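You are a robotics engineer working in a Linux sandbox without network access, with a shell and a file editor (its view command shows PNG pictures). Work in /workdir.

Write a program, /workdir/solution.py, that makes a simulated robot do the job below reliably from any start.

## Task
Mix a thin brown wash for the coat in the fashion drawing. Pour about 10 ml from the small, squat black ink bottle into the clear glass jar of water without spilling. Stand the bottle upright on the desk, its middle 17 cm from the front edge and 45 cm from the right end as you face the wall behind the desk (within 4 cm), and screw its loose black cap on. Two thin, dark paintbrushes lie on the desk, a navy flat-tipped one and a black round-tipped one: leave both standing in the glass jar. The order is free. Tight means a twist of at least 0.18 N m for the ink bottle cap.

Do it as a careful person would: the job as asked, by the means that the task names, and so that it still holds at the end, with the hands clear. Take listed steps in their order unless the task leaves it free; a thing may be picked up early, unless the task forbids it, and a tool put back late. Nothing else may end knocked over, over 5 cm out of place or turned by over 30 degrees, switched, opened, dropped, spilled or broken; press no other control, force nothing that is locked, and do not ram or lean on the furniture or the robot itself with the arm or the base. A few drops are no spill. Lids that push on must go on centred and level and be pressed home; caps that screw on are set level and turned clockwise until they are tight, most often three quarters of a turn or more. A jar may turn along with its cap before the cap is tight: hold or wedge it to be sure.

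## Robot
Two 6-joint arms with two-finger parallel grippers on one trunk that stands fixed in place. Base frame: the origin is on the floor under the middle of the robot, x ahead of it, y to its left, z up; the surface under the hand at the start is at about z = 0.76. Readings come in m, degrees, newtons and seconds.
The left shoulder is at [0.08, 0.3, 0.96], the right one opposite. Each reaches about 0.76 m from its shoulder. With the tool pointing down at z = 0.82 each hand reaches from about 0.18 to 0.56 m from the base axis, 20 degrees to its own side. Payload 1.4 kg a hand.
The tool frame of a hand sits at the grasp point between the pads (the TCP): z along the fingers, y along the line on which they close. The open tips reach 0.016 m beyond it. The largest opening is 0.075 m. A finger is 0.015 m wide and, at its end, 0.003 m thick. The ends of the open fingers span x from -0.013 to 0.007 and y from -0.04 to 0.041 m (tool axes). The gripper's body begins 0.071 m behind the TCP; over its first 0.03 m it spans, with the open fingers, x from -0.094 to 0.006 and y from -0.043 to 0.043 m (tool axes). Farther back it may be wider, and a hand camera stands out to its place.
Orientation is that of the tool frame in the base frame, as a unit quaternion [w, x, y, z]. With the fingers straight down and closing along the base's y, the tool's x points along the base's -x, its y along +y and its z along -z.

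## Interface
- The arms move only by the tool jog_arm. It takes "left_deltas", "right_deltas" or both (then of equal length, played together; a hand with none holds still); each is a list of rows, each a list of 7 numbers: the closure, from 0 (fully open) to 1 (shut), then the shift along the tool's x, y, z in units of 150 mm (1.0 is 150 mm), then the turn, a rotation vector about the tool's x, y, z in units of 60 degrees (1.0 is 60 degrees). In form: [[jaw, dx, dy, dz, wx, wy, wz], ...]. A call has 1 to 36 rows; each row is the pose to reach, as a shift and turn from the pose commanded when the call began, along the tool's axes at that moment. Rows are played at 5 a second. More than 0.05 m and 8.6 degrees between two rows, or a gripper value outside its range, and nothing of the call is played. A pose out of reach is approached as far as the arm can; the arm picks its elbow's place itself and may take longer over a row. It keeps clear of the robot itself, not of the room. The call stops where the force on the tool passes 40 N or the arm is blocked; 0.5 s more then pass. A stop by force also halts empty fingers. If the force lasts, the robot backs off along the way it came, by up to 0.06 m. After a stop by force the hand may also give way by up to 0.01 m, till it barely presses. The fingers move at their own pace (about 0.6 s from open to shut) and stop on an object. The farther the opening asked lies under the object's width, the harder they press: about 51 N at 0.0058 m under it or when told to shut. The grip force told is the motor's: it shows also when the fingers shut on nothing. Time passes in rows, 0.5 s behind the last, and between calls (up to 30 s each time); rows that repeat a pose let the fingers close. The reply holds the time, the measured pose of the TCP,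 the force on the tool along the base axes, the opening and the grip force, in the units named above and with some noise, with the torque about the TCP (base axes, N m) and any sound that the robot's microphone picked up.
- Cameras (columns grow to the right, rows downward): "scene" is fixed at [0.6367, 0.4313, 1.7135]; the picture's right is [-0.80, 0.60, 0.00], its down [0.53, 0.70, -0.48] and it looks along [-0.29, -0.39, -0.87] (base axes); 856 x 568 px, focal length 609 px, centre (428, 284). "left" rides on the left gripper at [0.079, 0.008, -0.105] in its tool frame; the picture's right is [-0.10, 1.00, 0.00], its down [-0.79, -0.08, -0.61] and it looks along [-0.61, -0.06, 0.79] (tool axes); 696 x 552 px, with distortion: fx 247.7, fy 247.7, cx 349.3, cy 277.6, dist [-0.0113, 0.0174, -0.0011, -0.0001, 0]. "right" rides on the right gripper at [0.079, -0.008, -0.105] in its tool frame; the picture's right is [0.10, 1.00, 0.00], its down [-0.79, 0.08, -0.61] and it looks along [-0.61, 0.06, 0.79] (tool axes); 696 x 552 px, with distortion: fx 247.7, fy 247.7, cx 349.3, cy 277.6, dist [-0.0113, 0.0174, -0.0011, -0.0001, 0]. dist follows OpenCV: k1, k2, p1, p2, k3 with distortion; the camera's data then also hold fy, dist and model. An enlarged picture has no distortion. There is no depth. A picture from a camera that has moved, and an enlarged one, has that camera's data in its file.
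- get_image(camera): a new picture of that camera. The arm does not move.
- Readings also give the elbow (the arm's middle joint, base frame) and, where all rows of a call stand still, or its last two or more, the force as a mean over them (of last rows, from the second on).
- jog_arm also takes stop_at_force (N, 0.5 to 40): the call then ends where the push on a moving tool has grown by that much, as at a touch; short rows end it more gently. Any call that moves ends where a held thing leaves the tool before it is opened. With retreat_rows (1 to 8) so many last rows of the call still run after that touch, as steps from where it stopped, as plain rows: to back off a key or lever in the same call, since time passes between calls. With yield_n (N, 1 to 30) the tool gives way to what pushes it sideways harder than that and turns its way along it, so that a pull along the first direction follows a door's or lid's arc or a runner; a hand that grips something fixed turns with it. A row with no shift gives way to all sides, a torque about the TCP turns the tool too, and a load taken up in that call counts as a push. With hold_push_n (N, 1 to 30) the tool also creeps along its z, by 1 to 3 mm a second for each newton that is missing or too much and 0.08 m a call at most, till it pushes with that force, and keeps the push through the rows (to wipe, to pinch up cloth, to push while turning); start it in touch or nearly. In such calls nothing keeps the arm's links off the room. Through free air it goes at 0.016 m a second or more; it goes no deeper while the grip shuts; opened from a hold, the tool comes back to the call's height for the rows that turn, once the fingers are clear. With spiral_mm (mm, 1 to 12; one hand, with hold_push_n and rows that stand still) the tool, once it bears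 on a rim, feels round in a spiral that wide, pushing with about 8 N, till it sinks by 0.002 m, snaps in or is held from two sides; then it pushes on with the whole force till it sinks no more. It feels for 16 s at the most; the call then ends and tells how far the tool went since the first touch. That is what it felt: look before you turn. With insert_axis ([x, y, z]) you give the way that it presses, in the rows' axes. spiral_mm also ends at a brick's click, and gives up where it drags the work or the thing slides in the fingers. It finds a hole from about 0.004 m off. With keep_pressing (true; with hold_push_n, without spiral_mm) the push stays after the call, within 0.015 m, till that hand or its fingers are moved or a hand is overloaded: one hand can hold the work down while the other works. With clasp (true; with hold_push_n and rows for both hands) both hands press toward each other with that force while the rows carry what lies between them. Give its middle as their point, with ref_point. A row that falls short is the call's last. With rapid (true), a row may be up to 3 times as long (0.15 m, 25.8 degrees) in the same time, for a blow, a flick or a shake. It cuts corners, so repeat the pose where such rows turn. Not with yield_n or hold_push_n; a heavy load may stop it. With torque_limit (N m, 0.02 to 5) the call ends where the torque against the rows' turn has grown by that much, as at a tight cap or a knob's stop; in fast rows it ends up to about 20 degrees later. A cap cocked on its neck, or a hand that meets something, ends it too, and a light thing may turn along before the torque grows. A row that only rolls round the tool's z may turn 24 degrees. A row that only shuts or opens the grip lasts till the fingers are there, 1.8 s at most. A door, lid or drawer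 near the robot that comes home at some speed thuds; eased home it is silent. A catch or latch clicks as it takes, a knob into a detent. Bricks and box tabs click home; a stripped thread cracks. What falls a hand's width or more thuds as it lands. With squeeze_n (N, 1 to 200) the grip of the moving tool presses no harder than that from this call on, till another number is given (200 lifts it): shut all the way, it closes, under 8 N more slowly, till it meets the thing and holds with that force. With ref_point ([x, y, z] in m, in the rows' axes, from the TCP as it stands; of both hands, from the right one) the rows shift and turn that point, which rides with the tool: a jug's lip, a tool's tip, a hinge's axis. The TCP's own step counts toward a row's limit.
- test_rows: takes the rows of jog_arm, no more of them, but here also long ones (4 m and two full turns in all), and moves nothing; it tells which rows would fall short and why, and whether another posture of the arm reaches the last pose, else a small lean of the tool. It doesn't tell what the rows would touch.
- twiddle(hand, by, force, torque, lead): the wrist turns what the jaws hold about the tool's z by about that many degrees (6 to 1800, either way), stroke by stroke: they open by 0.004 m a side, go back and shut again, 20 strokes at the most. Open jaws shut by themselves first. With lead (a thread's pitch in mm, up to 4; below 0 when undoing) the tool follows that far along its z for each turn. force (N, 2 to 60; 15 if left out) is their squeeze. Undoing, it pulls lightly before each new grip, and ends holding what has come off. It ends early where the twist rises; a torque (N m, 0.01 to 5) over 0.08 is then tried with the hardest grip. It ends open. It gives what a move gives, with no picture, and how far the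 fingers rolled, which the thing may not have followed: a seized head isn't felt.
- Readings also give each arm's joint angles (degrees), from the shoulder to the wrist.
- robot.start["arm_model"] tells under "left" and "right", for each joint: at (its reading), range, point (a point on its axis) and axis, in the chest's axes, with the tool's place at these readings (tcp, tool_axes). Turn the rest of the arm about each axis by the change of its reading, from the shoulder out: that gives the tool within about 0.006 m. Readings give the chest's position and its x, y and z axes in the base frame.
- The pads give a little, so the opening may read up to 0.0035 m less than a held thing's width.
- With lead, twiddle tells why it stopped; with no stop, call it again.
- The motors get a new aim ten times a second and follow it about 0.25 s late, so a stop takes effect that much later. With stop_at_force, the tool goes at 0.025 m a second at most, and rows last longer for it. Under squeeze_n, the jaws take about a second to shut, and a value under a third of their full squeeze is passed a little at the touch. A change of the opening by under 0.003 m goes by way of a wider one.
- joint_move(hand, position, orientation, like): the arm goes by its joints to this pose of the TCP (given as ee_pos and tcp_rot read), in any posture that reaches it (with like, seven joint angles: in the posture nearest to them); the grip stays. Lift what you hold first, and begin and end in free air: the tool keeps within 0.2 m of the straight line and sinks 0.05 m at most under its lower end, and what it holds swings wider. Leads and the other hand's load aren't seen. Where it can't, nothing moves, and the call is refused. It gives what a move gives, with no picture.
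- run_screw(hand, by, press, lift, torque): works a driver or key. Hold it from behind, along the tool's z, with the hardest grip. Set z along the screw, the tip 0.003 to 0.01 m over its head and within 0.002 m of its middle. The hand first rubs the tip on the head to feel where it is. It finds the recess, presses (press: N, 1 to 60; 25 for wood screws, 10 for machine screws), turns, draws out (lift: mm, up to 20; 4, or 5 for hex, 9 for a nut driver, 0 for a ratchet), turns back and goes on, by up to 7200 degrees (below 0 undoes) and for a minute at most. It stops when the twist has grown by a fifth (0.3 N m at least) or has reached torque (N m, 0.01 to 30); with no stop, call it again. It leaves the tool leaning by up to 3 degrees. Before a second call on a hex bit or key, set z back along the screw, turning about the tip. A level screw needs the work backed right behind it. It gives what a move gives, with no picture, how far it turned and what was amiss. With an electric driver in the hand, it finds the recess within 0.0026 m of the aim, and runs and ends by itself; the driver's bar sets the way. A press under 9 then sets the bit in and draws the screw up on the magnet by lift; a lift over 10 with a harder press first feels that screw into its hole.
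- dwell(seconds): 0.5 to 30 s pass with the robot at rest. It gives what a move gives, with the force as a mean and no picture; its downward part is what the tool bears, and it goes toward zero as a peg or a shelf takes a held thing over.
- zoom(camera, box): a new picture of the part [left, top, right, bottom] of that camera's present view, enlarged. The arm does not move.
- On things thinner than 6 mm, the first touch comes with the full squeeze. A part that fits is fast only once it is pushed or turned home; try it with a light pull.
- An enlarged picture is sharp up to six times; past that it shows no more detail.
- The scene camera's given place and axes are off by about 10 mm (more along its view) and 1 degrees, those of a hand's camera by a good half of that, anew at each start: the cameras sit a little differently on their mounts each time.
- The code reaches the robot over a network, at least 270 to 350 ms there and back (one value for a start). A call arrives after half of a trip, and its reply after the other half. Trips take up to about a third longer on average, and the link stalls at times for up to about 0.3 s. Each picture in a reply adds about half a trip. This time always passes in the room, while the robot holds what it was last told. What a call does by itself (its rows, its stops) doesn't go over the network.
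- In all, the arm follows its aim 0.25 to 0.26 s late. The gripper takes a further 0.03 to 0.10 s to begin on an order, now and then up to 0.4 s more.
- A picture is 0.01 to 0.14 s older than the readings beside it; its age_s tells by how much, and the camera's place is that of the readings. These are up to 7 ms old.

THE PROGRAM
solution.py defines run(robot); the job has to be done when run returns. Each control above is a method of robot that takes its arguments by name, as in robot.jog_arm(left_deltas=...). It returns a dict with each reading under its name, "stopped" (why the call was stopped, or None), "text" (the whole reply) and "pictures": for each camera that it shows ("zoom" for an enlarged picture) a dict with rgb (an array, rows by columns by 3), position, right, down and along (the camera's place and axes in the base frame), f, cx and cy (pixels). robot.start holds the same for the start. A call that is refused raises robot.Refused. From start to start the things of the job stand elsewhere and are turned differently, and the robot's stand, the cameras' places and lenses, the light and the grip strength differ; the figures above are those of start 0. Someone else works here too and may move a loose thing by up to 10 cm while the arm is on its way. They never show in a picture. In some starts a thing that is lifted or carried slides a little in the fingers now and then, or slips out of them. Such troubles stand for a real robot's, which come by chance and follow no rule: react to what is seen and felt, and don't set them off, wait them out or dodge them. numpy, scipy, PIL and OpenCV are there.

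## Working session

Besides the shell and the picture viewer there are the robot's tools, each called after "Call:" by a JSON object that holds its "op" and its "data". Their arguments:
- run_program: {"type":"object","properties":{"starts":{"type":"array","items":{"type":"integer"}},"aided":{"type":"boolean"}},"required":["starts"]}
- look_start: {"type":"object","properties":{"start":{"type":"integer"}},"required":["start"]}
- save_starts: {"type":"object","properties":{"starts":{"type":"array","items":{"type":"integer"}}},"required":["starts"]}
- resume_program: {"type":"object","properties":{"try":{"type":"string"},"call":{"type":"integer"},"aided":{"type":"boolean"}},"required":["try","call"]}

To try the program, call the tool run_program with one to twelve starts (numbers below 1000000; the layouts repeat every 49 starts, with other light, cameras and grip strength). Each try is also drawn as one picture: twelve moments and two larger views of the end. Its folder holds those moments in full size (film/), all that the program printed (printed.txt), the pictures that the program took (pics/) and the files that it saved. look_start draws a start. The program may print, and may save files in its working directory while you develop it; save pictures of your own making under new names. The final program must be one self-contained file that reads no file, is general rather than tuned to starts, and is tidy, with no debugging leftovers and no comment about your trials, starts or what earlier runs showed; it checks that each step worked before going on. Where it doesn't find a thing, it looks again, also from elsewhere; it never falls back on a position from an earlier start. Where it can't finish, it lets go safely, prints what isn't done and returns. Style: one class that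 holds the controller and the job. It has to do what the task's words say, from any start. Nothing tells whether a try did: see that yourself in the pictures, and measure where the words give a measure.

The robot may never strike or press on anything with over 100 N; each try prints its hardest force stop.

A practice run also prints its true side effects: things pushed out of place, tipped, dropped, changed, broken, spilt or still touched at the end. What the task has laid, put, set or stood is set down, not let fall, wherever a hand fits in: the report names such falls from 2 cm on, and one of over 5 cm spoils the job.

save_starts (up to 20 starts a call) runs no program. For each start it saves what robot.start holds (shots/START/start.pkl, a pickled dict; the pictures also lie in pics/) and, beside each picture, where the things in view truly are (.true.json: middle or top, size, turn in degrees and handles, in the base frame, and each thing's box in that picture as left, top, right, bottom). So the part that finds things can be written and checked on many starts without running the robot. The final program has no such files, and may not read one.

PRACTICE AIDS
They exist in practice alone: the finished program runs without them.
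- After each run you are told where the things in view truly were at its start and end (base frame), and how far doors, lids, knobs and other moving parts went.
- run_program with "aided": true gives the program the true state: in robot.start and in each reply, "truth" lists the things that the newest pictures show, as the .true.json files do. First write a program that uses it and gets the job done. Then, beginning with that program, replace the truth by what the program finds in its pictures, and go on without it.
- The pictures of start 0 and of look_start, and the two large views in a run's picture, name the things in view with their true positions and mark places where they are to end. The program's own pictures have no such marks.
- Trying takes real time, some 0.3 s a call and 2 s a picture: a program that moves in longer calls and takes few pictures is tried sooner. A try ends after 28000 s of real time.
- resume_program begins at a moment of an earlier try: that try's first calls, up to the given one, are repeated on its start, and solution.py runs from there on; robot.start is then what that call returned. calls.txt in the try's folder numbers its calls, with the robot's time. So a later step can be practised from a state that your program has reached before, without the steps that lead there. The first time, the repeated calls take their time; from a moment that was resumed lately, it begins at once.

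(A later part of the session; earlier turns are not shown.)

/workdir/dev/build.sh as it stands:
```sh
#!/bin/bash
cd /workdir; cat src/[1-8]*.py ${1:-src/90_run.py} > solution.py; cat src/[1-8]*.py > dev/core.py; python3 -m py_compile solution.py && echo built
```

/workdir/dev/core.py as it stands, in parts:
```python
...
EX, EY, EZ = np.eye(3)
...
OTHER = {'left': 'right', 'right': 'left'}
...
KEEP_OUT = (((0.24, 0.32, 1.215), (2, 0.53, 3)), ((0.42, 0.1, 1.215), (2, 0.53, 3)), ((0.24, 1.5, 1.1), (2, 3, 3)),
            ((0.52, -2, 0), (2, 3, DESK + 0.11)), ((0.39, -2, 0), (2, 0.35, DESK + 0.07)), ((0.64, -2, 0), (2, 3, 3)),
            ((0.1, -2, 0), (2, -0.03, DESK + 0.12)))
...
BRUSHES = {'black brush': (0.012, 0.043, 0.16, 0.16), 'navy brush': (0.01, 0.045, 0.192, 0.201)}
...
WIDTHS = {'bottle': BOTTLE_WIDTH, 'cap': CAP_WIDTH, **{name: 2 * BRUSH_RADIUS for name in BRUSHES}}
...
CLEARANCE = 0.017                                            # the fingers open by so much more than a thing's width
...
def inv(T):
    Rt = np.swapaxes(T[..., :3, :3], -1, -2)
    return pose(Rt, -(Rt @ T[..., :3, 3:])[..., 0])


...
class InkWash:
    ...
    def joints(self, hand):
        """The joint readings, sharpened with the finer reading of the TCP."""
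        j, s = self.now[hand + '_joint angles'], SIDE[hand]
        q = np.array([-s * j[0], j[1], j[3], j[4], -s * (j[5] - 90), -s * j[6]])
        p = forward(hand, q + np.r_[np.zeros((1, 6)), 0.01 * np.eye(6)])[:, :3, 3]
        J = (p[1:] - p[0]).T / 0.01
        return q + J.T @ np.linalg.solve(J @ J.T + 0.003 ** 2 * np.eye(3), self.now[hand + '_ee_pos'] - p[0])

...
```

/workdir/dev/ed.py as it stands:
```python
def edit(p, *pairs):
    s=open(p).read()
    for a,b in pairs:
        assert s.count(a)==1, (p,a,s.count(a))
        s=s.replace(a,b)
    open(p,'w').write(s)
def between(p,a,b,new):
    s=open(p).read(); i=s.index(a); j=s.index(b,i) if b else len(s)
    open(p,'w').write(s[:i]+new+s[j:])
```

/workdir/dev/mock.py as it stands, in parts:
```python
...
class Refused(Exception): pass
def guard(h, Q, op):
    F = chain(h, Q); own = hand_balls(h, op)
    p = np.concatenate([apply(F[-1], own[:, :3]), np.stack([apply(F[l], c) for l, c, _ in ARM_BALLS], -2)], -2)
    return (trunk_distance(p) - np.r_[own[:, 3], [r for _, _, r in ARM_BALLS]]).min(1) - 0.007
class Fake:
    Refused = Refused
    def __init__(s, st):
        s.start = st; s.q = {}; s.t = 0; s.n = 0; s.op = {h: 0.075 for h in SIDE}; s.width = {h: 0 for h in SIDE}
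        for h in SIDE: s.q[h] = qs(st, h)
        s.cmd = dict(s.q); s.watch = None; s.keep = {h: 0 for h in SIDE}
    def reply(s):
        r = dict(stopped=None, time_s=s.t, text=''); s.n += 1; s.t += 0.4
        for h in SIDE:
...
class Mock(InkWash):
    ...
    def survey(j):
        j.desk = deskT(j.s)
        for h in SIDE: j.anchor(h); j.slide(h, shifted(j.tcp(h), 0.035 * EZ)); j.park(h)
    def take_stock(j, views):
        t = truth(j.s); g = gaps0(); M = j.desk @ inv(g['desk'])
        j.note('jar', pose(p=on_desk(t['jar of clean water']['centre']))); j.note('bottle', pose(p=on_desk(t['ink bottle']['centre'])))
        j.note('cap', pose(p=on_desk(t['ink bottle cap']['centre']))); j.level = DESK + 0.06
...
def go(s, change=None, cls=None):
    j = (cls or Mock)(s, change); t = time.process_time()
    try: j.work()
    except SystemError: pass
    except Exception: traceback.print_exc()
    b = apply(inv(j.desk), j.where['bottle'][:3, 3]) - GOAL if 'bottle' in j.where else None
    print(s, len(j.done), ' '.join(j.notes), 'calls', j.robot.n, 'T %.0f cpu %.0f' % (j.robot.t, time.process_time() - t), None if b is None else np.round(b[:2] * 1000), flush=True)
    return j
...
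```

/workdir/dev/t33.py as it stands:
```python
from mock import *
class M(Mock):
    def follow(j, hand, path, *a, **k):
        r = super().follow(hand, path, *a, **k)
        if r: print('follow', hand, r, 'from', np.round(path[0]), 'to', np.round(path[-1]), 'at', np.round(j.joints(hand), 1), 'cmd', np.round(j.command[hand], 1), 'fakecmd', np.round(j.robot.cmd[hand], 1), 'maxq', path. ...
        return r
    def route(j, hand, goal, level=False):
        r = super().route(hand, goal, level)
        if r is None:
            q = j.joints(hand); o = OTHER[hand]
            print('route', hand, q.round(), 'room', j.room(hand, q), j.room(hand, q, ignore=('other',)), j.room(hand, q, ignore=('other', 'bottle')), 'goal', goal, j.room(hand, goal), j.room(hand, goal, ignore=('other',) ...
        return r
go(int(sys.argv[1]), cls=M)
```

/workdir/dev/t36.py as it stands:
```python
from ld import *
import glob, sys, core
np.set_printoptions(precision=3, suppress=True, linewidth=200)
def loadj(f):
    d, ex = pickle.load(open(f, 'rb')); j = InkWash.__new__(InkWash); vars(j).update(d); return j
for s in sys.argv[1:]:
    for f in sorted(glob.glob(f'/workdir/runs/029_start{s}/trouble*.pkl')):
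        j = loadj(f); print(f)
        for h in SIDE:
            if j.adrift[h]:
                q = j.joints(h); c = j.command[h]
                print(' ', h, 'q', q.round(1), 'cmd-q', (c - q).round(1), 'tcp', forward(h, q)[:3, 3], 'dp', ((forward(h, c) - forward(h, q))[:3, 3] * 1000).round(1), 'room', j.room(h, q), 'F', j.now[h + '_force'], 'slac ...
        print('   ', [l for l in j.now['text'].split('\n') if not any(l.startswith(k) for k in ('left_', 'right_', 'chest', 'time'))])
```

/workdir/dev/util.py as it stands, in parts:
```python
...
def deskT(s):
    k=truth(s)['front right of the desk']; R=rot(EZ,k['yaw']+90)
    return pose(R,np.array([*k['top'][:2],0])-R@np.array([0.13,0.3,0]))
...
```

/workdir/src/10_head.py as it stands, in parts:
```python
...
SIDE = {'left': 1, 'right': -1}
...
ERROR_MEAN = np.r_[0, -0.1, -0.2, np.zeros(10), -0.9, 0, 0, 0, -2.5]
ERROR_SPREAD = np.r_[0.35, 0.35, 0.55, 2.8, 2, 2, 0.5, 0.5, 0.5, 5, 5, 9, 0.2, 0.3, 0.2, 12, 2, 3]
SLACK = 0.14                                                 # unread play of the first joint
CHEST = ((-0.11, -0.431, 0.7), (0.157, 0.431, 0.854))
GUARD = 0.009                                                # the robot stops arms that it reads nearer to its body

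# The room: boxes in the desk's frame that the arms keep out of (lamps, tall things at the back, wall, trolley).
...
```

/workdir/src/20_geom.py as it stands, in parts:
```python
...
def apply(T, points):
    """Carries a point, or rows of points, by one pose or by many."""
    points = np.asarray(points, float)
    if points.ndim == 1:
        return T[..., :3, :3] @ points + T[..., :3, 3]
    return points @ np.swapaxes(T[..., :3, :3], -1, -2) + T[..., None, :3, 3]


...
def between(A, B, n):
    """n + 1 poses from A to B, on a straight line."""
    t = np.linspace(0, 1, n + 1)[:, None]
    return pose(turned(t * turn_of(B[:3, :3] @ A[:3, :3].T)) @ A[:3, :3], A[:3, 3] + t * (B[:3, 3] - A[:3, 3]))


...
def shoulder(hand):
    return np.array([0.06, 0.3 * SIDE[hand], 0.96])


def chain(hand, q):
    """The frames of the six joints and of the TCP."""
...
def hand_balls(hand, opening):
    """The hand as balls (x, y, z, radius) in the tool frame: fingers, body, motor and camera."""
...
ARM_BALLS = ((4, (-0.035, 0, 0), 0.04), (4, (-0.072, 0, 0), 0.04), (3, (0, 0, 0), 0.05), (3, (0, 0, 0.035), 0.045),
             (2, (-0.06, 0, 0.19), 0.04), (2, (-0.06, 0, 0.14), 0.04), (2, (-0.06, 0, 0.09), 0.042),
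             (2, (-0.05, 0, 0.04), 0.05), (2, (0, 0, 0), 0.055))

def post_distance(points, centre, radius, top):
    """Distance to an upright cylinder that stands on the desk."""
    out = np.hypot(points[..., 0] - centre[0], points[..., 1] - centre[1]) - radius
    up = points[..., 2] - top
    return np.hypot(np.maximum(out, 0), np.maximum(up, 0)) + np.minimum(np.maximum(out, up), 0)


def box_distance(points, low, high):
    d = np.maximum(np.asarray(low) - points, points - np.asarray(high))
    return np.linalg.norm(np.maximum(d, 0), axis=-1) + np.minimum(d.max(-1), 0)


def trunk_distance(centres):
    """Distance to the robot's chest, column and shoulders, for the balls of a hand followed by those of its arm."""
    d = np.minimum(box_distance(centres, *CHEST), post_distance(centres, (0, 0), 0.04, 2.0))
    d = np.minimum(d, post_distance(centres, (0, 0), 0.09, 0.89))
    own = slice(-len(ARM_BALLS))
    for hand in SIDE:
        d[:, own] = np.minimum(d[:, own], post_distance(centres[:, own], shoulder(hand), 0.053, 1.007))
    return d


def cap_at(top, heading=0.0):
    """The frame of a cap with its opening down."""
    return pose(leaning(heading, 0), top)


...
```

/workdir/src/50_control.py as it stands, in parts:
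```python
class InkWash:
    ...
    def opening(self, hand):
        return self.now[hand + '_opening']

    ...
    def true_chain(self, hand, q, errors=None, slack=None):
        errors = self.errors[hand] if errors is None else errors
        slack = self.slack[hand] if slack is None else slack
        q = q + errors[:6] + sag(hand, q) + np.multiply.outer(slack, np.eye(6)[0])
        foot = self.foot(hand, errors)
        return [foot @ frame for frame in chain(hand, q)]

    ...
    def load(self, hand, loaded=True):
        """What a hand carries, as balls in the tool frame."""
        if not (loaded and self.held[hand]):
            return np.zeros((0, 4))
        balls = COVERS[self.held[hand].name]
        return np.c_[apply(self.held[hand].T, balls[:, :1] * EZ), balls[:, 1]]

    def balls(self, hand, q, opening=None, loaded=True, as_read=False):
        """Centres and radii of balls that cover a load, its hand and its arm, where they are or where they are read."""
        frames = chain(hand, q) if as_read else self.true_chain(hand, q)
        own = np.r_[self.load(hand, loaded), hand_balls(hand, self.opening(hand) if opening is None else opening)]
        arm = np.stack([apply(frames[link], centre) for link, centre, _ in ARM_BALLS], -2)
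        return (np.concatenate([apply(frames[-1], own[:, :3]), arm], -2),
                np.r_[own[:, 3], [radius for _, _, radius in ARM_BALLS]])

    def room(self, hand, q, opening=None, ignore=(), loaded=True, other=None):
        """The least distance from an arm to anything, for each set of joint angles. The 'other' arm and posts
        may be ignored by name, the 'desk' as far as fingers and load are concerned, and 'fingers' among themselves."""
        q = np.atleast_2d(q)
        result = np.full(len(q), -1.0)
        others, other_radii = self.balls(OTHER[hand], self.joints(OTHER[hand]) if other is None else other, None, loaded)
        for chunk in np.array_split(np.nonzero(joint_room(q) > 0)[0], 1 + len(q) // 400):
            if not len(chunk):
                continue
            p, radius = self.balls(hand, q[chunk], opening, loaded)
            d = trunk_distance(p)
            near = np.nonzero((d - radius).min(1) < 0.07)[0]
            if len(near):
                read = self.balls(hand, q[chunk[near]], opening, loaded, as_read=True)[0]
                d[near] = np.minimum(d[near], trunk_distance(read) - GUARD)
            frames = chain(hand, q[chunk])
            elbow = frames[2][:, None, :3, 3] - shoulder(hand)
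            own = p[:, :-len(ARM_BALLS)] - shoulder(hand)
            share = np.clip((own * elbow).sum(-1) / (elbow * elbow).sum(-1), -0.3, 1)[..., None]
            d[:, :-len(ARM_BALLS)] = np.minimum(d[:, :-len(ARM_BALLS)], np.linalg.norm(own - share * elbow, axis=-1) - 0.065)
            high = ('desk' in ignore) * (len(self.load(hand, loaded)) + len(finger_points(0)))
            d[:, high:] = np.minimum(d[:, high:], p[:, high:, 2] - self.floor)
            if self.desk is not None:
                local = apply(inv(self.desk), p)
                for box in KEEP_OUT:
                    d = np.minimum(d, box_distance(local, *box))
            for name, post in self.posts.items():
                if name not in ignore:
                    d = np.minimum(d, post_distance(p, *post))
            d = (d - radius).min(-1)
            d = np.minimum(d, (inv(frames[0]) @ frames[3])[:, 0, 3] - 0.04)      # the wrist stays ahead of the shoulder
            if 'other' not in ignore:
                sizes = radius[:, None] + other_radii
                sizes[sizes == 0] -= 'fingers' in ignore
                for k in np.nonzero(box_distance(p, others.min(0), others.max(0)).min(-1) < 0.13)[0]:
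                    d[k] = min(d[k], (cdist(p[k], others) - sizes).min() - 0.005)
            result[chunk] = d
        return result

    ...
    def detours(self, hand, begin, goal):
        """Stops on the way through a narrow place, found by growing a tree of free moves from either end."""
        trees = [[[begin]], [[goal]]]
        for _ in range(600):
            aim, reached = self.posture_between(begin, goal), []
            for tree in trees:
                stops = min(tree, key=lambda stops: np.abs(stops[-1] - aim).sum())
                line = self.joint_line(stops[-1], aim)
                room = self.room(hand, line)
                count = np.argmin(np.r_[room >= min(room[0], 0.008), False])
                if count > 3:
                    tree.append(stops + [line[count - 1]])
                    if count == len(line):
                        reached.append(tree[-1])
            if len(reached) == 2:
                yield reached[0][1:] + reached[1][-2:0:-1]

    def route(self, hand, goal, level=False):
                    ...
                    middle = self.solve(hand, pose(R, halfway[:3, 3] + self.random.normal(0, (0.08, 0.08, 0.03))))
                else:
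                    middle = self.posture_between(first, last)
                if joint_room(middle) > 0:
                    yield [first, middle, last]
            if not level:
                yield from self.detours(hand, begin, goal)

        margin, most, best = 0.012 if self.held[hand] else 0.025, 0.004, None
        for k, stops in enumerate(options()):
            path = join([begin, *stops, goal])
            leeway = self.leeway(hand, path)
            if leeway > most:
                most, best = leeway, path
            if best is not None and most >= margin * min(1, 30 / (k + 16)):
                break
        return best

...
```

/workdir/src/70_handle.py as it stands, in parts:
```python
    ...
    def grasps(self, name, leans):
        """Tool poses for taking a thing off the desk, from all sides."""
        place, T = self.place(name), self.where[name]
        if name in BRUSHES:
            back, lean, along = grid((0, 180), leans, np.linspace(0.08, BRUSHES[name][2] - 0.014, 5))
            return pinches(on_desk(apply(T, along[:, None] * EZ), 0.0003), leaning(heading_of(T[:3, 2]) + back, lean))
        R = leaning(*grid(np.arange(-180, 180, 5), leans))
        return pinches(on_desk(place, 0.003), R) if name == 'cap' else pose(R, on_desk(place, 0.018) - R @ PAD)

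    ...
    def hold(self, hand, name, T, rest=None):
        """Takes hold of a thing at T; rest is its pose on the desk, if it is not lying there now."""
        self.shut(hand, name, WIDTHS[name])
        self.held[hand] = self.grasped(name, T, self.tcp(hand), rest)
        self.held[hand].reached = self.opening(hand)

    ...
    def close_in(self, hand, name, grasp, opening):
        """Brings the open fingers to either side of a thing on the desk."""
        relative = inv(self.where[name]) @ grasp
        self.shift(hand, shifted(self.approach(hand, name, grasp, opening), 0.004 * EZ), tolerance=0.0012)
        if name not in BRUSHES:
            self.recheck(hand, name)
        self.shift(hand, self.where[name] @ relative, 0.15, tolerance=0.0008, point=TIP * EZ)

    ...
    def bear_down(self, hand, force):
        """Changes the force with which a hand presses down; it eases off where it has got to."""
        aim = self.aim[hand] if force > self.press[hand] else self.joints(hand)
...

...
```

```bash
cd /workdir && python3 - <<'EOF'
import sys; sys.path.insert(0,'dev')
from ed import *
edit('src/10_head.py',
("CHEST = ((-0.11, -0.431, 0.7), (0.157, 0.431, 0.854))\n"
"GUARD = 0.009                                                # the robot stops arms that it reads nearer to its body\n",
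"CHEST = ((-0.12, -0.42, 0.81), (0.135, 0.42, 0.91))\n"
"GUARD = ((-0.11, -0.431, 0.7), (0.157, 0.431, 0.854))        # the robot stops an arm that it reads near this box\n"))
between('src/20_geom.py', "def trunk_distance(centres):", "def cap_at(top, heading=0.0):",
'''def trunk_distance(points):
    return np.minimum(box_distance(points, *CHEST),
                      np.minimum(post_distance(points, (0, 0), 0.04, 2.0), post_distance(points, (0, 0), 0.1, 0.9)))


def guard_distance(hand, q, opening):
    """How far an arm is, by its readings, from being stopped for nearing the robot's chest, column or shoulders."""
    p, radius = cover(chain(hand, q), hand_balls(hand, opening))
    d = np.minimum(box_distance(p, *GUARD), post_distance(p, (0, 0), 0.04, 2.0))
    own = slice(-len(ARM_BALLS))
    for side in SIDE:
        d[:, own] = np.minimum(d[:, own], post_distance(p[:, own], shoulder(side), 0.053, 1.007))
    return (d - radius).min(1) - 0.009


''')
edit('src/20_geom.py',
("def post_distance(points, centre, radius, top):",
'''def cover(frames, own):
    """Centres and radii of some balls in the tool frame, followed by those of the arm."""
    arm = np.stack([apply(frames[link], centre) for link, centre, _ in ARM_BALLS], -2)
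    return (np.concatenate([apply(frames[-1], own[:, :3]), arm], -2),
            np.r_[own[:, 3], [radius for _, _, radius in ARM_BALLS]])


def post_distance(points, centre, radius, top):'''))
between('src/50_control.py', "    def balls(self, hand, q,", "    def room(self",
'''    def balls(self, hand, q, opening=None, loaded=True):
        """Centres and radii of balls that cover a hand's load, the hand and its arm."""
        own = hand_balls(hand, self.opening(hand) if opening is None else opening)
        return cover(self.true_chain(hand, q), np.r_[self.load(hand, loaded), own])

''')
edit('src/50_control.py',
('''            d = trunk_distance(p)
            near = np.nonzero((d - radius).min(1) < 0.07)[0]
            if len(near):
                read = self.balls(hand, q[chunk[near]], opening, loaded, as_read=True)[0]
                d[near] = np.minimum(d[near], trunk_distance(read) - GUARD)
''','''            d = trunk_distance(p)
            near = np.nonzero((d - radius).min(1) < 0.1)[0]
'''),
('''            d = (d - radius).min(-1)
''','''            d = (d - radius).min(-1)
            d[near] = np.minimum(d[near], guard_distance(hand, q[chunk[near]], opening))
'''),
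('''        q = np.atleast_2d(q)
        result =''','''        q, opening = np.atleast_2d(q), self.opening(hand) if opening is None else opening
        result ='''))
between('dev/mock.py', "def guard(h, Q, op):", "class Fake:", "def guard(h, Q, op): return guard_distance(h, Q, op) + 0.002\n")
edit('dev/mock.py', ("        j.desk = deskT(j.s)\n", "        j.desk = deskT(j.s)\n        if os.environ.get('SEED'):\n            g = np.random.default_rng(int(os.environ['SEED']) * 100 + j.s)\n            for h in SIDE: j.errors[h] = ERROR_MEAN + ERROR_SPREAD * np.clip(g.normal(size=18), -2, 2)\n"))
EOF
dev/build.sh; cd dev; export OMP_NUM_THREADS=1; (SEED=1 python3 mock.py $(seq 0 2 48) > /tmp/m0.txt 2>&1 &) ; SEED=1 python3 mock.py $(seq 1 2 47) > /tmp/m1.txt 2>&1; sleep 30; cat /tmp/m0.txt /tmp/m1.txt | grep -v "The job is done" | sort -n | cut -c1-220
```

```text
built
0 8 bottle:r8 cap:l43 brace0.6r bottle:r0 black :l10 noobs navy b:r0 calls 138 T 407 cpu 14 [0. 0.]
1 8 bottle:r0 bottle:l8 noobs dragl cap:l43 brace1.5r bottle:r0 black :l20 navy b:l10 noobs calls 160 T 480 cpu 14 [-1. -1.]
2 8 bottle:r8 noobs dragl cap:l43 brace1.0r bottle:r0 black :l10 navy b:r10 noobs calls 152 T 446 cpu 20 [-1. -0.]
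3 8 bottle:r0 cap:l43 brace1.5r black :l10 noobs navy b:l0 noobs calls 120 T 356 cpu 11 [-20.   3.]
4 8 bottle:r0 nodragl dragr cap:r43 cap:r0 brace1.3r black :l20 noobs navy b:l10 noobs calls 145 T 433 cpu 12 [-21.   1.]
5 8 bottle:r49 bottle:r8 cap:l40 brace1.2l bottle:r30 black :l0 navy b:r20 noobs calls 154 T 453 cpu 13 [ 0. -0.]
6 8 bottle:r8 cap:l47 brace1.0r bottle:r0 black :l20 noobs navy b:r10 calls 141 T 420 cpu 16 [-1. -0.]
7 8 bottle:r8 cap:l43 brace1.0r bottle:r0 black :l10 navy b:l0 calls 140 T 439 cpu 16 [ 0. -0.]
8 8 bottle:r0 dragl cap:l43 brace1.5r black :l10 noobs navy b:l0 noobs calls 132 T 390 cpu 10 [-25.  -1.]
9 8 bottle:r42 bottle:r8 noobs cap:l40 brace1.1l bottle:r30 black :l0 navy b:r20 noobs calls 150 T 433 cpu 13 [-0.  0.]
10 8 bottle:r0 bottle:l8 cap:l43 brace1.5r black :l10 navy b:l10 noobs calls 140 T 429 cpu 14 [-20.   3.]
11 8 bottle:r0 cap:l43 brace1.5r black :l10 navy b:l10 calls 123 T 374 cpu 12 [-20.   3.]
12 8 bottle:r8 cap:l43 brace1.3r bottle:r0 black :l10 navy b:l0 noobs calls 140 T 427 cpu 14 [-1. -0.]
13 8 bottle:r8 cap:l43 brace1.0r black :l10 navy b:r0 navy b:r0 calls 158 T 448 cpu 18 [ -3. -16.]
14 8 bottle:r8 cap:l47 brace1.0r bottle:r0 black :l10 navy b:l0 noobs calls 142 T 421 cpu 15 [-1. -0.]
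15 8 bottle:r0 cap:l43 brace1.5r black :l10 noobs navy b:r0 noobs calls 121 T 366 cpu 11 [-19.   0.]
16 8 bottle:r8 noobs dragl cap:l43 brace1.0r bottle:r0 black :l20 noobs navy b:l10 noobs calls 144 T 419 cpu 13 [-1. -0.]
17 8 bottle:r0 cap:l43 brace1.2r bottle:r0 black :l10 navy b:r0 calls 140 T 424 cpu 14 [-0. -0.]
18 8 bottle:r8 cap:l43 brace1.2r bottle:r42 black :l10 noobs navy b:l10 noobs calls 142 T 427 cpu 13 [-0.  0.]
19 8 bottle:r8 noobs dragl cap:l43 brace1.1r bottle:r0 black :l20 navy b:l10 noobs calls 152 T 451 cpu 13 [-1. -0.]
20 8 bottle:r8 cap:l45 brace1.1r bottle:r0 black :l10 navy b:l0 calls 135 T 400 cpu 13 [0. 0.]
21 8 bottle:r0 cap:l45 brace1.5r black :l10 noobs navy b:l10 calls 121 T 366 cpu 10 [-20.   3.]
22 8 bottle:r8 cap:l43 brace1.5r bottle:r0 black :l10 noobs navy b:r0 calls 141 T 418 cpu 12 [-1. -1.]
23 8 bottle:r0 cap:l40 brace1.5r black :l0 navy b:r0 navy b:r0 calls 141 T 425 cpu 17 [16.  1.]
24 8 bottle:r0 bottle:l8 noobs dragl cap:l40 brace1.5r bottle:r0 black :l20 noobs navy b:l0 calls 161 T 470 cpu 14 [-1. -0.]
25 8 bottle:r8 cap:l43 brace1.5r black :l0 noobs navy b:l0 navy b:l0 noobs calls 134 T 391 cpu 16 [16.  1.]
26 8 bottle:r0 cap:l47 brace1.5r black :l10 noobs navy b:l0 calls 123 T 375 cpu 11 [-20.   2.]
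27 8 bottle:r0 cap:l45 brace1.5r black :l10 noobs navy b:l10 calls 125 T 371 cpu 10 [-25.   0.]
28 8 bottle:r49 bottle:r8 cap:l40 brace1.1l bottle:r30 black :l0 navy b:l10 calls 162 T 478 cpu 14 [-0.  0.]
29 8 bottle:r49 bottle:r8 cap:l40 brace1.2l bottle:r30 black :l0 navy b:r40 calls 154 T 457 cpu 13 [-0.  0.]
30 8 bottle:r0 dragl cap:l43 brace1.5r bottle:r0 black :l20 noobs navy b:l10 calls 149 T 455 cpu 12 [ 0. -0.]
31 8 bottle:r8 cap:l43 brace0.9r bottle:r0 black :l10 noobs navy b:r0 noobs calls 133 T 396 cpu 13 [ 0. -0.]
32 5 bottle:r8 noobs nodragl cap:r35 cap:r0 brace0.8r TROUBLE the right hand finds no free way calls 106 T 301 cpu 66 [ 38. 237.]
33 8 bottle:r0 cap:l45 brace1.5r black :l10 noobs navy b:l0 calls 126 T 377 cpu 11 [-26.  -0.]
34 8 bottle:r8 dragl cap:l43 brace0.9r bottle:r0 black :l20 navy b:r10 noobs calls 153 T 453 cpu 15 [-1. -0.]
35 8 bottle:r8 dragl cap:l43 brace0.9r bottle:r0 black :l10 noobs navy b:r0 calls 154 T 448 cpu 13 [-1. -0.]
36 8 bottle:r8 noobs cap:l47 brace1.4r bottle:r0 black :l10 navy b:r0 noobs calls 139 T 411 cpu 14 [-0.  0.]
37 8 bottle:r8 dragl cap:l43 brace0.8r bottle:r0 black :l20 navy b:l10 noobs calls 151 T 450 cpu 14 [0. 0.]
38 8 bottle:r8 dragl cap:l43 brace0.8r bottle:r0 black :l20 noobs navy b:l10 noobs calls 147 T 435 cpu 14 [0. 0.]
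39 8 bottle:r8 noobs dragl cap:l43 brace1.1r bottle:r0 black :l20 navy b:r10 noobs calls 149 T 437 cpu 13 [-1.  0.]
40 8 bottle:r0 nodragl dragr cap:r45 cap:r0 brace1.4r black :l20 noobs navy b:l10 noobs calls 150 T 439 cpu 11 [-18.   1.]
41 8 bottle:r42 bottle:r8 cap:l40 brace1.0l bottle:r30 black :l0 navy b:r20 calls 157 T 470 cpu 13 [-0.  0.]
42 8 bottle:r0 cap:l40 brace1.5r black :l0 noobs navy b:r0 navy b:r0 calls 134 T 402 cpu 17 [20.  2.]
43 8 bottle:l8 nodragr cap:l40 cap:l0 brace1.3l black :l10 navy b:l0 navy b:l10 calls 162 T 476 cpu 19 [ 2. 24.]
45 8 bottle:r8 cap:l43 brace1.1r bottle:r0 black :l0 navy b:l0 navy b:l0 calls 156 T 452 cpu 25 [-1. -0.]
47 8 bottle:r8 dragl cap:l43 brace1.0r bottle:r0 black :l20 navy b:r10 calls 154 T 459 cpu 14 [0. 0.]
```

```bash
cd /workdir/dev; tail -6 /tmp/m0.txt | cut -c1-200; export OMP_NUM_THREADS=1; SEED=1 TB=1 python3 t33.py 32 2>&1 | tail -30 | cut -c1-450
```

```text
The job is done.
40 8 bottle:r0 nodragl dragr cap:r45 cap:r0 brace1.4r black :l20 noobs navy b:l10 noobs calls 150 T 439 cpu 11 [-18.   1.]
The job is done.
42 8 bottle:r0 cap:l40 brace1.5r black :l0 noobs navy b:r0 navy b:r0 calls 134 T 402 cpu 17 [20.  2.]
The job is done.
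44 8 bottle:r8 dragl cap:l43 brace0.9r bottle:r0 black :l10 navy b:r10 calls 152 T 459 cpu 15 [ 0. -0.]
During handling of the above exception, another exception occurred:

Traceback (most recent call last):
  File "/workdir/dev/mock.py", line 93, in attempt
    try: step(*a)
         ~~~~^^^^
  File "/workdir/dev/mock.py", line 80, in tighten_cap
    b = j.best_brace(on_desk(j.place('bottle'))); j.notes.append('brace%.1f%s' % (b[0], (b[1] or '-')[0])); super().tighten_cap()
                                                                                                            ~~~~~~~~~~~~~~~~~~~^^
  File "/workdir/dev/core.py", line 2114, in tighten_cap
    self.park_both(hand)
    ~~~~~~~~~~~~~~^^^^^^
  File "/workdir/dev/core.py", line 1323, in park_both
    self.park(first)
    ~~~~~~~~~^^^^^^^
  File "/workdir/dev/core.py", line 1315, in park
    self.travel(hand, parked)
    ~~~~~~~~~~~^^^^^^^^^^^^^^
  File "/workdir/dev/core.py", line 1154, in travel
    raise RuntimeError(f'the {hand} hand finds no free way')
RuntimeError: the right hand finds no free way
route right [-14.  44.  88.  64. -37.  60.] room [0.002] [0.002] [0.002] goal [-58. -20. 135.  25.   0.   0.] [0.033] [0.033] [0.033] [[ 0.71  0.71  0.   -0.21]
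 [-0.71  0.71  0.   -0.57]
 [ 0.    0.    1.    0.  ]
 [ 0.    0.    0.    1.  ]] 0.0406 tcp [ 0.426 -0.26   0.865] [ 0.42  -0.14   0.797] [-42.  55.  78.   9.  33.  37.] {'jar': (array([ 0.272, -0.191,  0.76 ]), 0.042, 0.87), 'bottle': (array([ 0.42 , -0.226,  0.76 ]), 0.024, 0.811)}
route right [-14.  44.  88.  64. -37.  60.] room [0.002] [0.002] [0.002] goal [-58. -20. 135.  25.   0.   0.] [0.033] [0.033] [0.033] [[ 0.71  0.71  0.   -0.21]
 [-0.71  0.71  0.   -0.57]
 [ 0.    0.    1.    0.  ]
 [ 0.    0.    0.    1.  ]] 0.0406 tcp [ 0.426 -0.26   0.865] [0.242 0.594 0.996] [ 58.  -5. 112.  38.   0.  -0.] {'jar': (array([ 0.272, -0.191,  0.76 ]), 0.042, 0.87), 'bottle': (array([ 0.42 , -0.226,  0.76 ]), 0.024, 0.811)}
32 5 bottle:r8 noobs nodragl cap:r35 cap:r0 brace0.8r TROUBLE the right hand finds no free way calls 106 T 301 cpu 71 [ 38. 237.]
```

```bash
cd /workdir && python3 - <<'EOF'
import sys; sys.path.insert(0,'dev')
from ed import *
edit('src/50_control.py',
('''        margin, most, best = 0.012 if self.held[hand] else 0.025, 0.004, None
''','''        margin, best = 0.012 if self.held[hand] else 0.025, None
        most = np.clip(self.room(hand, [begin, goal]).min() - 0.002, 0, 0.004)
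'''))
EOF
dev/build.sh; cd dev; export OMP_NUM_THREADS=1; (SEED=1 TB=1 python3 t33.py 32 2>&1 | tail -8 | cut -c1-450) & (SEED=2 TB=1 python3 t33.py 32 2>&1 | tail -8 | cut -c1-450); wait; grep -n "black brush" -A30 ../runs/029_start96/printed.txt | cut -c1-220 | sed -n 30,90p
```

```text
built
  File "/workdir/dev/core.py", line 1155, in travel
    raise RuntimeError(f'the {hand} hand finds no free way')
RuntimeError: the right hand finds no free way
route right [-58. -20. 135.  25.  -0.  -0.] room [0.031] [0.031] [0.031] goal [-14.827  43.493  87.215  70.452 -33.055  55.707] [0.008] [0.008] [0.008] [[ 0.71  0.71  0.   -0.21]
 [-0.71  0.71  0.   -0.57]
 [ 0.    0.    1.    0.  ]
 [ 0.    0.    0.    1.  ]] 0.075 tcp [ 0.238 -0.543  0.938] [ 0.42  -0.139  0.797] [-46.  49.  88.   3.  37.  32.] {'jar': (array([ 0.272, -0.191,  0.76 ]), 0.042, 0.87), 'bottle': (array([ 0.422, -0.225,  0.76 ]), 0.024, 0.811)}
32 4 bottle:r8 noobs nodragl cap:r35 cap:r0 brace0.8r TROUBLE the right hand finds no free way calls 83 T 249 cpu 31 [ 38. 239.]
The job is done.
32 8 bottle:r8 noobs nodragl cap:r35 cap:r0 brace0.8r bottle:r0 black :r30 black :l0 navy b:r20 calls 175 T 535 cpu 81 [-1. -1.]
30-[113 298s] close left cap  sup 0.74 [ 1.6 -0.7 -0.1] [0. 0. 0.] at [0.71  0.09  0.759] tilt 0.0 ([0.714, 0.092, 0.766], -90.0, 180)
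31-[120 311s] shut left 0.0256 46.0 tip z 4.8
--
113:[267 660s] > stand_brush black brush
114:[267 660s] > pick left black brush
115-[269 670s] jar 1 [ 0.6  0.6 -0. ]
116:[272 676s] close left black brush  sup 0.78 [-0.   0.8 -0.1] [ 0.1 -0.   0. ] at [0.448 0.316 0.762] tilt 90.0 ([0.53, 0.32, 0.763], 90.0, 90)
117-[279 695s] shut left 0.0007 0.6 tip z 1.8
118:[280 702s] hold left black brush 0.0169 0.1 lean 20 F [0.1, -0.7, 1.4]
119-Traceback (most recent call last):
120-  File "solution.py", line 1659, in pick
121-    self.hold(hand, name, self.where[name])
122-    ~~~~~~~~~^^^^^^^^^^^^^^^^^^^^^^^^^^^^^^
123-  File "solution.py", line 2404, in hold
124-    try: return super().hold(hand, name, *a, **k)
125-                ~~~~~~~~~~~~^^^^^^^^^^^^^^^^^^^^^
126-  File "solution.py", line 1610, in hold
127-    self.shut(hand, name, WIDTHS[name])
128-    ~~~~~~~~~^^^^^^^^^^^^^^^^^^^^^^^^^^
129-  File "solution.py", line 1606, in shut
130-    raise RuntimeError(f'the {hand} hand has missed the {name}')
131:RuntimeError: the left hand has missed the black brush
132:Trouble: the left hand has missed the black brush.
133-DUMP trouble280 after call 280 t 701.6
134-DUMP stand_brush284 after call 284 t 712.3
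135:[284 712s] > stand_brush black brush
136-[284 712s] > look_around
137:[324 824s] stock {'jar': [0.386, 0.057, 0.76], 'bottle': [0.466, -0.104, 0.76], 'black brush': [0.434, 0.319, 0.762], 'navy brush': [0.464, 0.116, 0.762]} level 0.8225 cap z None
138:[332 861s] standing black brush False False
139:[332 861s] > pick left black brush
140-[333 861s] jar 1 [-0.3  0.1 -0. ]
141:[337 872s] close left black brush  sup 0.74 [-0.   0.1 -0.9] [ 0.2 -0.   0. ] at [0.433 0.319 0.762] tilt 90.0 ([0.515, 0.321, 0.762], 89.0, 90)
142-[343 886s] shut left 0.0029 30.7 tip z 0.7
143:[343 886s] hold left black brush 0.0029 30.7 lean 10 F [-6.1, 0.2, 0.5]
144-[346 896s] jar 1 [-0.3 -0.1 -0. ]
145-[347 901s] > let_go left
146:[357 927s] standing black brush True tilt 33
147-DUMP stand_brush357 after call 357 t 927.3
148-[357 927s] > stand_brush navy brush
149-[357 927s] > pick right navy brush
150-[358 927s] jar 1 [-2.3 -1.9  0. ]
151-[362 942s] close right navy brush  sup 0.88 [-0.  -0.5 -1.4] [-0.3 -0.  -0. ] at [0.465 0.116 0.762] tilt 90.0 ([0.369, 0.12, 0.763], -90.0, 90)
152-Traceback (most recent call last):
153-  File "solution.py", line 2445, in method
154-    return getattr(super(Talk, self), name)(*a, **k)
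155-           ~~~~~~~~~~~~~~~~~~~~~~~~~~~~~~~~^^^^^^^^^
156-  File "solution.py", line 1658, in pick
157-    self.close_in(hand, name, grasp, WIDTHS[name] + CLEARANCE)
158-    ~~~~~~~~~~~~~^^^^^^^^^^^^^^^^^^^^^^^^^^^^^^^^^^^^^^^^^^^^^
159-  File "solution.py", line 1649, in close_in
160-    self.shift(hand, shifted(self.approach(hand, name, grasp, opening), 0.004 * EZ), tolerance=0.0012)
161-    ~~~~~~~~~~^^^^^^^^^^^^^^^^^^^^^^^^^^^^^^^^^^^^^^^^^^^^^^^^^^^^^^^^^^^^^^^^^^^^^^^^^^^^^^^^^^^^^^^^
162-  File "solution.py", line 1719, in shift
163-    raise RuntimeError(f'the {hand} hand was stopped: {stopped}')
164-RuntimeError: the right hand was stopped: it fell short
165-Trouble: the right hand was stopped: it fell short.
166-DUMP trouble363 after call 363 t 945.6
167-DUMP stand_brush367 after call 367 t 958.6
168-[367 959s] > stand_brush navy brush
169-[367 959s] > look_around
170-[407 1068s] stock {'jar': [0.385, 0.058, 0.76], 'bottle': [0.466, -0.104, 0.76], 'navy brush': [0.463, 0.116, 0.762]} level 0.8225 cap z None
```

```bash
cd /workdir/dev; cat > t42.py <<'EOF'
from mock import *
def why(j, hand, q):
    p, r = j.balls(hand, q[None]); p = p[0]; out = {}
    L = apply(inv(j.desk), p)
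    for k, box in enumerate(KEEP_OUT): d = box_distance(L, *box) - r; out[f'box{k}'] = (round(d.min(), 3), d.argmin() - len(r))
    for n, post in j.posts.items(): d = post_distance(p, *post) - r; out[n] = (round(d.min(), 3), d.argmin() - len(r))
    out['trunk'] = (round((trunk_distance(p) - r).min(), 3), 0); out['guard'] = (round(guard_distance(hand, q[None], j.opening(hand))[0], 3), 0)
    o, ro = j.balls(OTHER[hand], j.joints(OTHER[hand])); d = (cdist(p, o) - r[:, None] - ro).min(1); out['other'] = (round(d.min() - 0.005, 3), d.argmin() - len(r))
    return {k: (float(v[0]), int(v[1])) for k, v in out.items() if v[0] < 0.04}
class M(Mock):
    def route(j, hand, goal, level=False):
        r = super().route(hand, goal, level)
        if r is None:
            print(why(j, hand, goal)); 
            for q in np.linspace(j.joints(hand), goal, 8): print(q.round(), why(j, hand, q))
        return r
if __name__ == '__main__': go(int(sys.argv[1]), cls=M)
EOF
OMP_NUM_THREADS=1 SEED=1 python3 t42.py 32; ls ../shots/32/ ../shots/32/pics
```

```text
The job is done.
32 8 bottle:r8 noobs nodragl cap:r35 cap:r0 brace0.8r bottle:r0 black :r30 black :l0 navy b:r20 calls 175 T 535 cpu 83 [-1. -1.]
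../shots/32/:
pics
start.pkl

../shots/32/pics:
000_left.json
000_left.png
000_left.true.json
000_right.json
000_right.png
000_right.true.json
000_scene.json
000_scene.png
000_scene.true.json
```

```bash
cd /workdir/dev; OMP_NUM_THREADS=1 SEED=2 python3 t42.py 32
```

```text
{'box0': (0.008, -2)}
[-58. -20. 135.  25.  -0.  -0.] {'box0': (0.031, -7)}
[-52. -11. 128.  31.  -5.   8.] {'box0': (0.011, -7)}
[-46.  -2. 121.  38.  -9.  16.] {'box0': (0.002, -5)}
[-39.   7. 115.  44. -14.  24.] {'box0': (-0.009, -4)}
[-33.  16. 108.  51. -19.  32.] {'box0': (-0.014, -3)}
[-27.  25. 101.  57. -24.  40.] {'box0': (-0.015, -3)}
[-21.  34.  94.  64. -28.  48.] {'box0': (-0.018, -2)}
[-15.  43.  87.  70. -33.  56.] {'box0': (0.008, -2)}
32 4 bottle:r8 noobs nodragl cap:r35 cap:r0 brace0.8r TROUBLE the right hand finds no free way calls 83 T 249 cpu 31 [ 38. 239.]
```

View /workdir/shots/32/pics/000_scene.png

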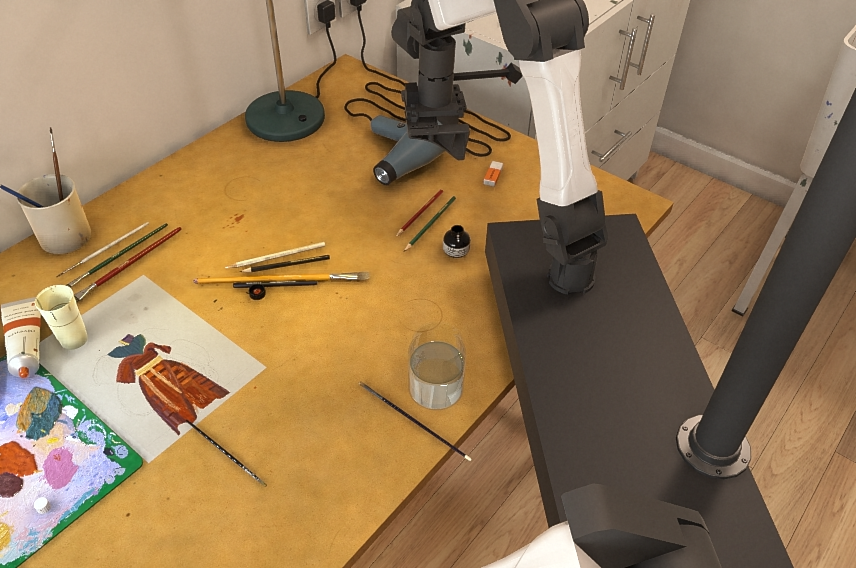

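```bash
cd /workdir && python3 - <<'EOF'
import sys; sys.path.insert(0,'dev')
from ed import *
edit('src/50_control.py',
("for _ in range(600):\n            aim, reached", "for _ in range(1500):\n            aim, reached"),
("room >= min(room[0], 0.008)", "room >= min(room[0], 0.006)"))
edit('src/70_handle.py',
("along[:, None] * EZ), 0.0003), leaning", "along[:, None] * EZ), 0.002), leaning"),
('''        self.close_in(hand, name, grasp, WIDTHS[name] + CLEARANCE)
        self.hold(hand, name, self.where[name])
''','''        self.close_in(hand, name, grasp, WIDTHS[name] + CLEARANCE)
        if name in BRUSHES:                                  # so thin that the fingers have to touch the desk
            self.bear_down(hand, 2.5)
            self.bear_down(hand, 0)
        self.hold(hand, name, self.where[name])
'''))
EOF
dev/build.sh; cd dev; export OMP_NUM_THREADS=1; (SEED=2 python3 t42.py 32 > /tmp/a.txt) & (SEED=3 python3 t42.py 32 > /tmp/b.txt); wait; cat /tmp/a.txt /tmp/b.txt;  grep -n "pick left cap" -B3 -A25 ../runs/029_start50/printed.txt | cut -c1-260 | head -60; python3 t36.py 50 | cut -c1-400
```

```text
built
The job is done.
32 8 bottle:r8 noobs nodragl cap:r35 cap:r0 brace0.8r bottle:r0 black :r30 black :l0 navy b:r10 calls 177 T 537 cpu 112 [-1.  8.]
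The job is done.
32 8 bottle:r8 noobs nodragl cap:r35 cap:r0 brace0.8r bottle:r0 black :r30 black :l0 navy b:r10 calls 178 T 540 cpu 80 [-0.  8.]
45-[138 374s] press 2.5 [5.4, -2.0, 1.3] M [0.03, 0.07, 0.0] z 20.5
46-[141 386s] press 0 [2.2, -0.7, 1.1] M [0.01, 0.12, 0.01] z 21.7
47-[145 395s] close left cap  sup 0.84 [-0.2  1.3 -0.6] [ 0. -0. -0.] at [0.651 0.119 0.759] tilt 0.0 ([0.644, 0.117, 0.766], -90.0, 180)
48:[145 395s] > pick left cap
49-[151 405s] close left cap  sup 1.00 [ 3.2 -1.7  0.2] [-0. -0.  0.] at [0.654 0.117 0.759] tilt 0.0 ([0.644, 0.117, 0.766], -90.0, 180)
50-[159 420s] UNSETTLED left 2.6 [ 1.1  0.5 -2.3] q [-11.1  77.7  29.6  44.4  30.9  41.7] lead [ 0.2 -1.2  0.3 -0.   0.   0.2] F [-1.5, 0.0, -1.3] time_s: 420.3
51-[160 420s] close left cap  sup 0.91 [ 2.6 -1.   0.9] [-0. -0.  0.] at [0.656 0.116 0.76 ] tilt 0.0 ([0.644, 0.117, 0.766], -90.0, 180)
52-Traceback (most recent call last):
53-  File "solution.py", line 2445, in method
54-    return getattr(super(Talk, self), name)(*a, **k)
55-           ~~~~~~~~~~~~~~~~~~~~~~~~~~~~~~~~^^^^^^^^^
56-  File "solution.py", line 1658, in pick
57-    self.close_in(hand, name, grasp, WIDTHS[name] + CLEARANCE)
58-    ~~~~~~~~~~~~~^^^^^^^^^^^^^^^^^^^^^^^^^^^^^^^^^^^^^^^^^^^^^
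59-  File "solution.py", line 1652, in close_in
60-    self.shift(hand, self.where[name] @ relative, 0.15, tolerance=0.0008, point=TIP * EZ)
61-    ~~~~~~~~~~^^^^^^^^^^^^^^^^^^^^^^^^^^^^^^^^^^^^^^^^^^^^^^^^^^^^^^^^^^^^^^^^^^^^^^^^^^^
62-  File "solution.py", line 1719, in shift
63-    raise RuntimeError(f'the {hand} hand was stopped: {stopped}')
64-RuntimeError: the left hand was stopped: it fell short
65-Trouble: the left hand was stopped: it fell short.
66-DUMP trouble161 after call 161 t 423.4
67-DUMP start_cap165 after call 165 t 435.4
68-[165 435s] > start_cap
69-[165 435s] > look_around
70-[205 549s] stock {'jar': [0.47, 0.21, 0.76], 'bottle': [0.396, -0.117, 0.76], 'cap': [0.647, 0.117, 0.76], 'black brush': [0.46, 0.32, 0.762], 'navy brush': [0.475, 0.12, 0.762]} level 0.8222 cap z 1.0
71:[205 549s] > pick left cap
72-[206 549s] jar 1 [-1.  -0.6 -0. ]
73-[210 583s] close left cap  sup 0.80 [-0.6  0.4 -0.2] [-0. -0. -0.] at [0.646 0.118 0.76 ] tilt 0.0 ([0.638, 0.116, 0.766], -83.0, 180)
74-[218 597s] UNSETTLED left 3.4 [ 0.6  0.6 -3.3] q [-11.2  72.9  39.1  39.6  30.9  41.7] lead [ 0.2 -1.   0.8 -0.6  0.3  0.1] F [5.4, -1.6, -2.1] time_s: 597.0
75-[219 597s] close left cap  sup 0.81 [ 1.2 -1.4  0.1] [ 0. -0.  0.] at [0.647 0.116 0.76 ] tilt 0.0 ([0.638, 0.116, 0.766], -83.0, 180)
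76-[225 608s] shut left 0.0255 50.2 tip z 9.0
77-[225 608s] hold left cap 0.0255 50.2 lean 43 F [-2.7, 0.9, 0.8]
78-[226 608s] close left cap held sup 0.72 [-2.3 -0.3  1.9] [ 0. -0. -0.] at [0.646 0.118 0.762] tilt 0.1 ([0.639, 0.116, 0.768], -83.0, 180)
79-[227 611s] > hand_over left
80-[229 619s] close left cap held sup 0.84 [ 3.4 -0.1 -0.5] [0.  0.1 0. ] at [ 0.501 -0.122  0.872] tilt 82.0 ([0.497, -0.117, 0.87], -28.0, 82)
81-[231 625s] close left cap held sup 0.94 [ 1.3  0.1 -0.3] [-0.  0.  0.] at [ 0.501 -0.123  0.87 ] tilt 82.1 ([0.496, -0.118, 0.87], -28.0, 82)
82-[236 636s] shut right 0.0258 50.0 tip z 107.0
83-[236 636s] hold right cap 0.0258 50.0 lean 82 F [-1.1, -0.3, 2.4]
84-[236 636s] > let_go left
85-[239 648s] > lay_cap_on right
86-[241 655s] close right cap held sup 1.00 [-0.3  0.1  5.4] [-0.  0.  0.] at [ 0.396 -0.117  0.874] tilt 0.2 ([0.388, -0.12, 0.871], 66.0, 0)
87-[243 655s] close right bottle  sup 0.89 [1.8 0.8 0.2] [0. 0. 0.] at [ 0.397 -0.116  0.76 ] tilt 0.0 ([0.387, -0.117, 0.784], 41.0, 0)
88-[245 660s] close right bottle  sup 0.63 [-0.4 -0.4 -0.5] [-0. -0.  0.] at [ 0.397 -0.117  0.76 ] tilt 0.0 ([0.387, -0.117, 0.784], 41.0, 0)
89-[251 671s] press 6 [2.5, 1.5, 9.9] M [0.06, 0.09, 0.06] z 55.7
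90-[252 673s] press 10 [2.4, 1.5, 12.6] M [0.1, 0.11, 0.03] z 55.3
91-[252 673s] > turn_cap right
92-[253 675s] press 14 [-0.7, -1.0, 16.0] M [0.05, 0.09, 0.05] z 54.8
93-[255 686s] press 0 [-0.6, -0.6, -0.2] M [0.09, -0.04, 0.0] z 48.1
94-[255 686s] > let_go right
95-DUMP run_cap_down257 after call 257 t 690.8
96-[257 691s] > run_cap_down
/workdir/runs/029_start50/trouble161.pkl
  left q [-11.1  84.8  19.8  50.5  30.8  41.7] cmd-q [ 0.1 -3.8  5.  -4.4 -0.3  0.2] tcp [0.64  0.125 0.756] dp [11.   0.2 15.9] room [-1.] F [0.7, -0.1, -0.1] slack 0.0
    ["left joints allow a turn about the tool's z of: [70.0, 0.0]"]
```

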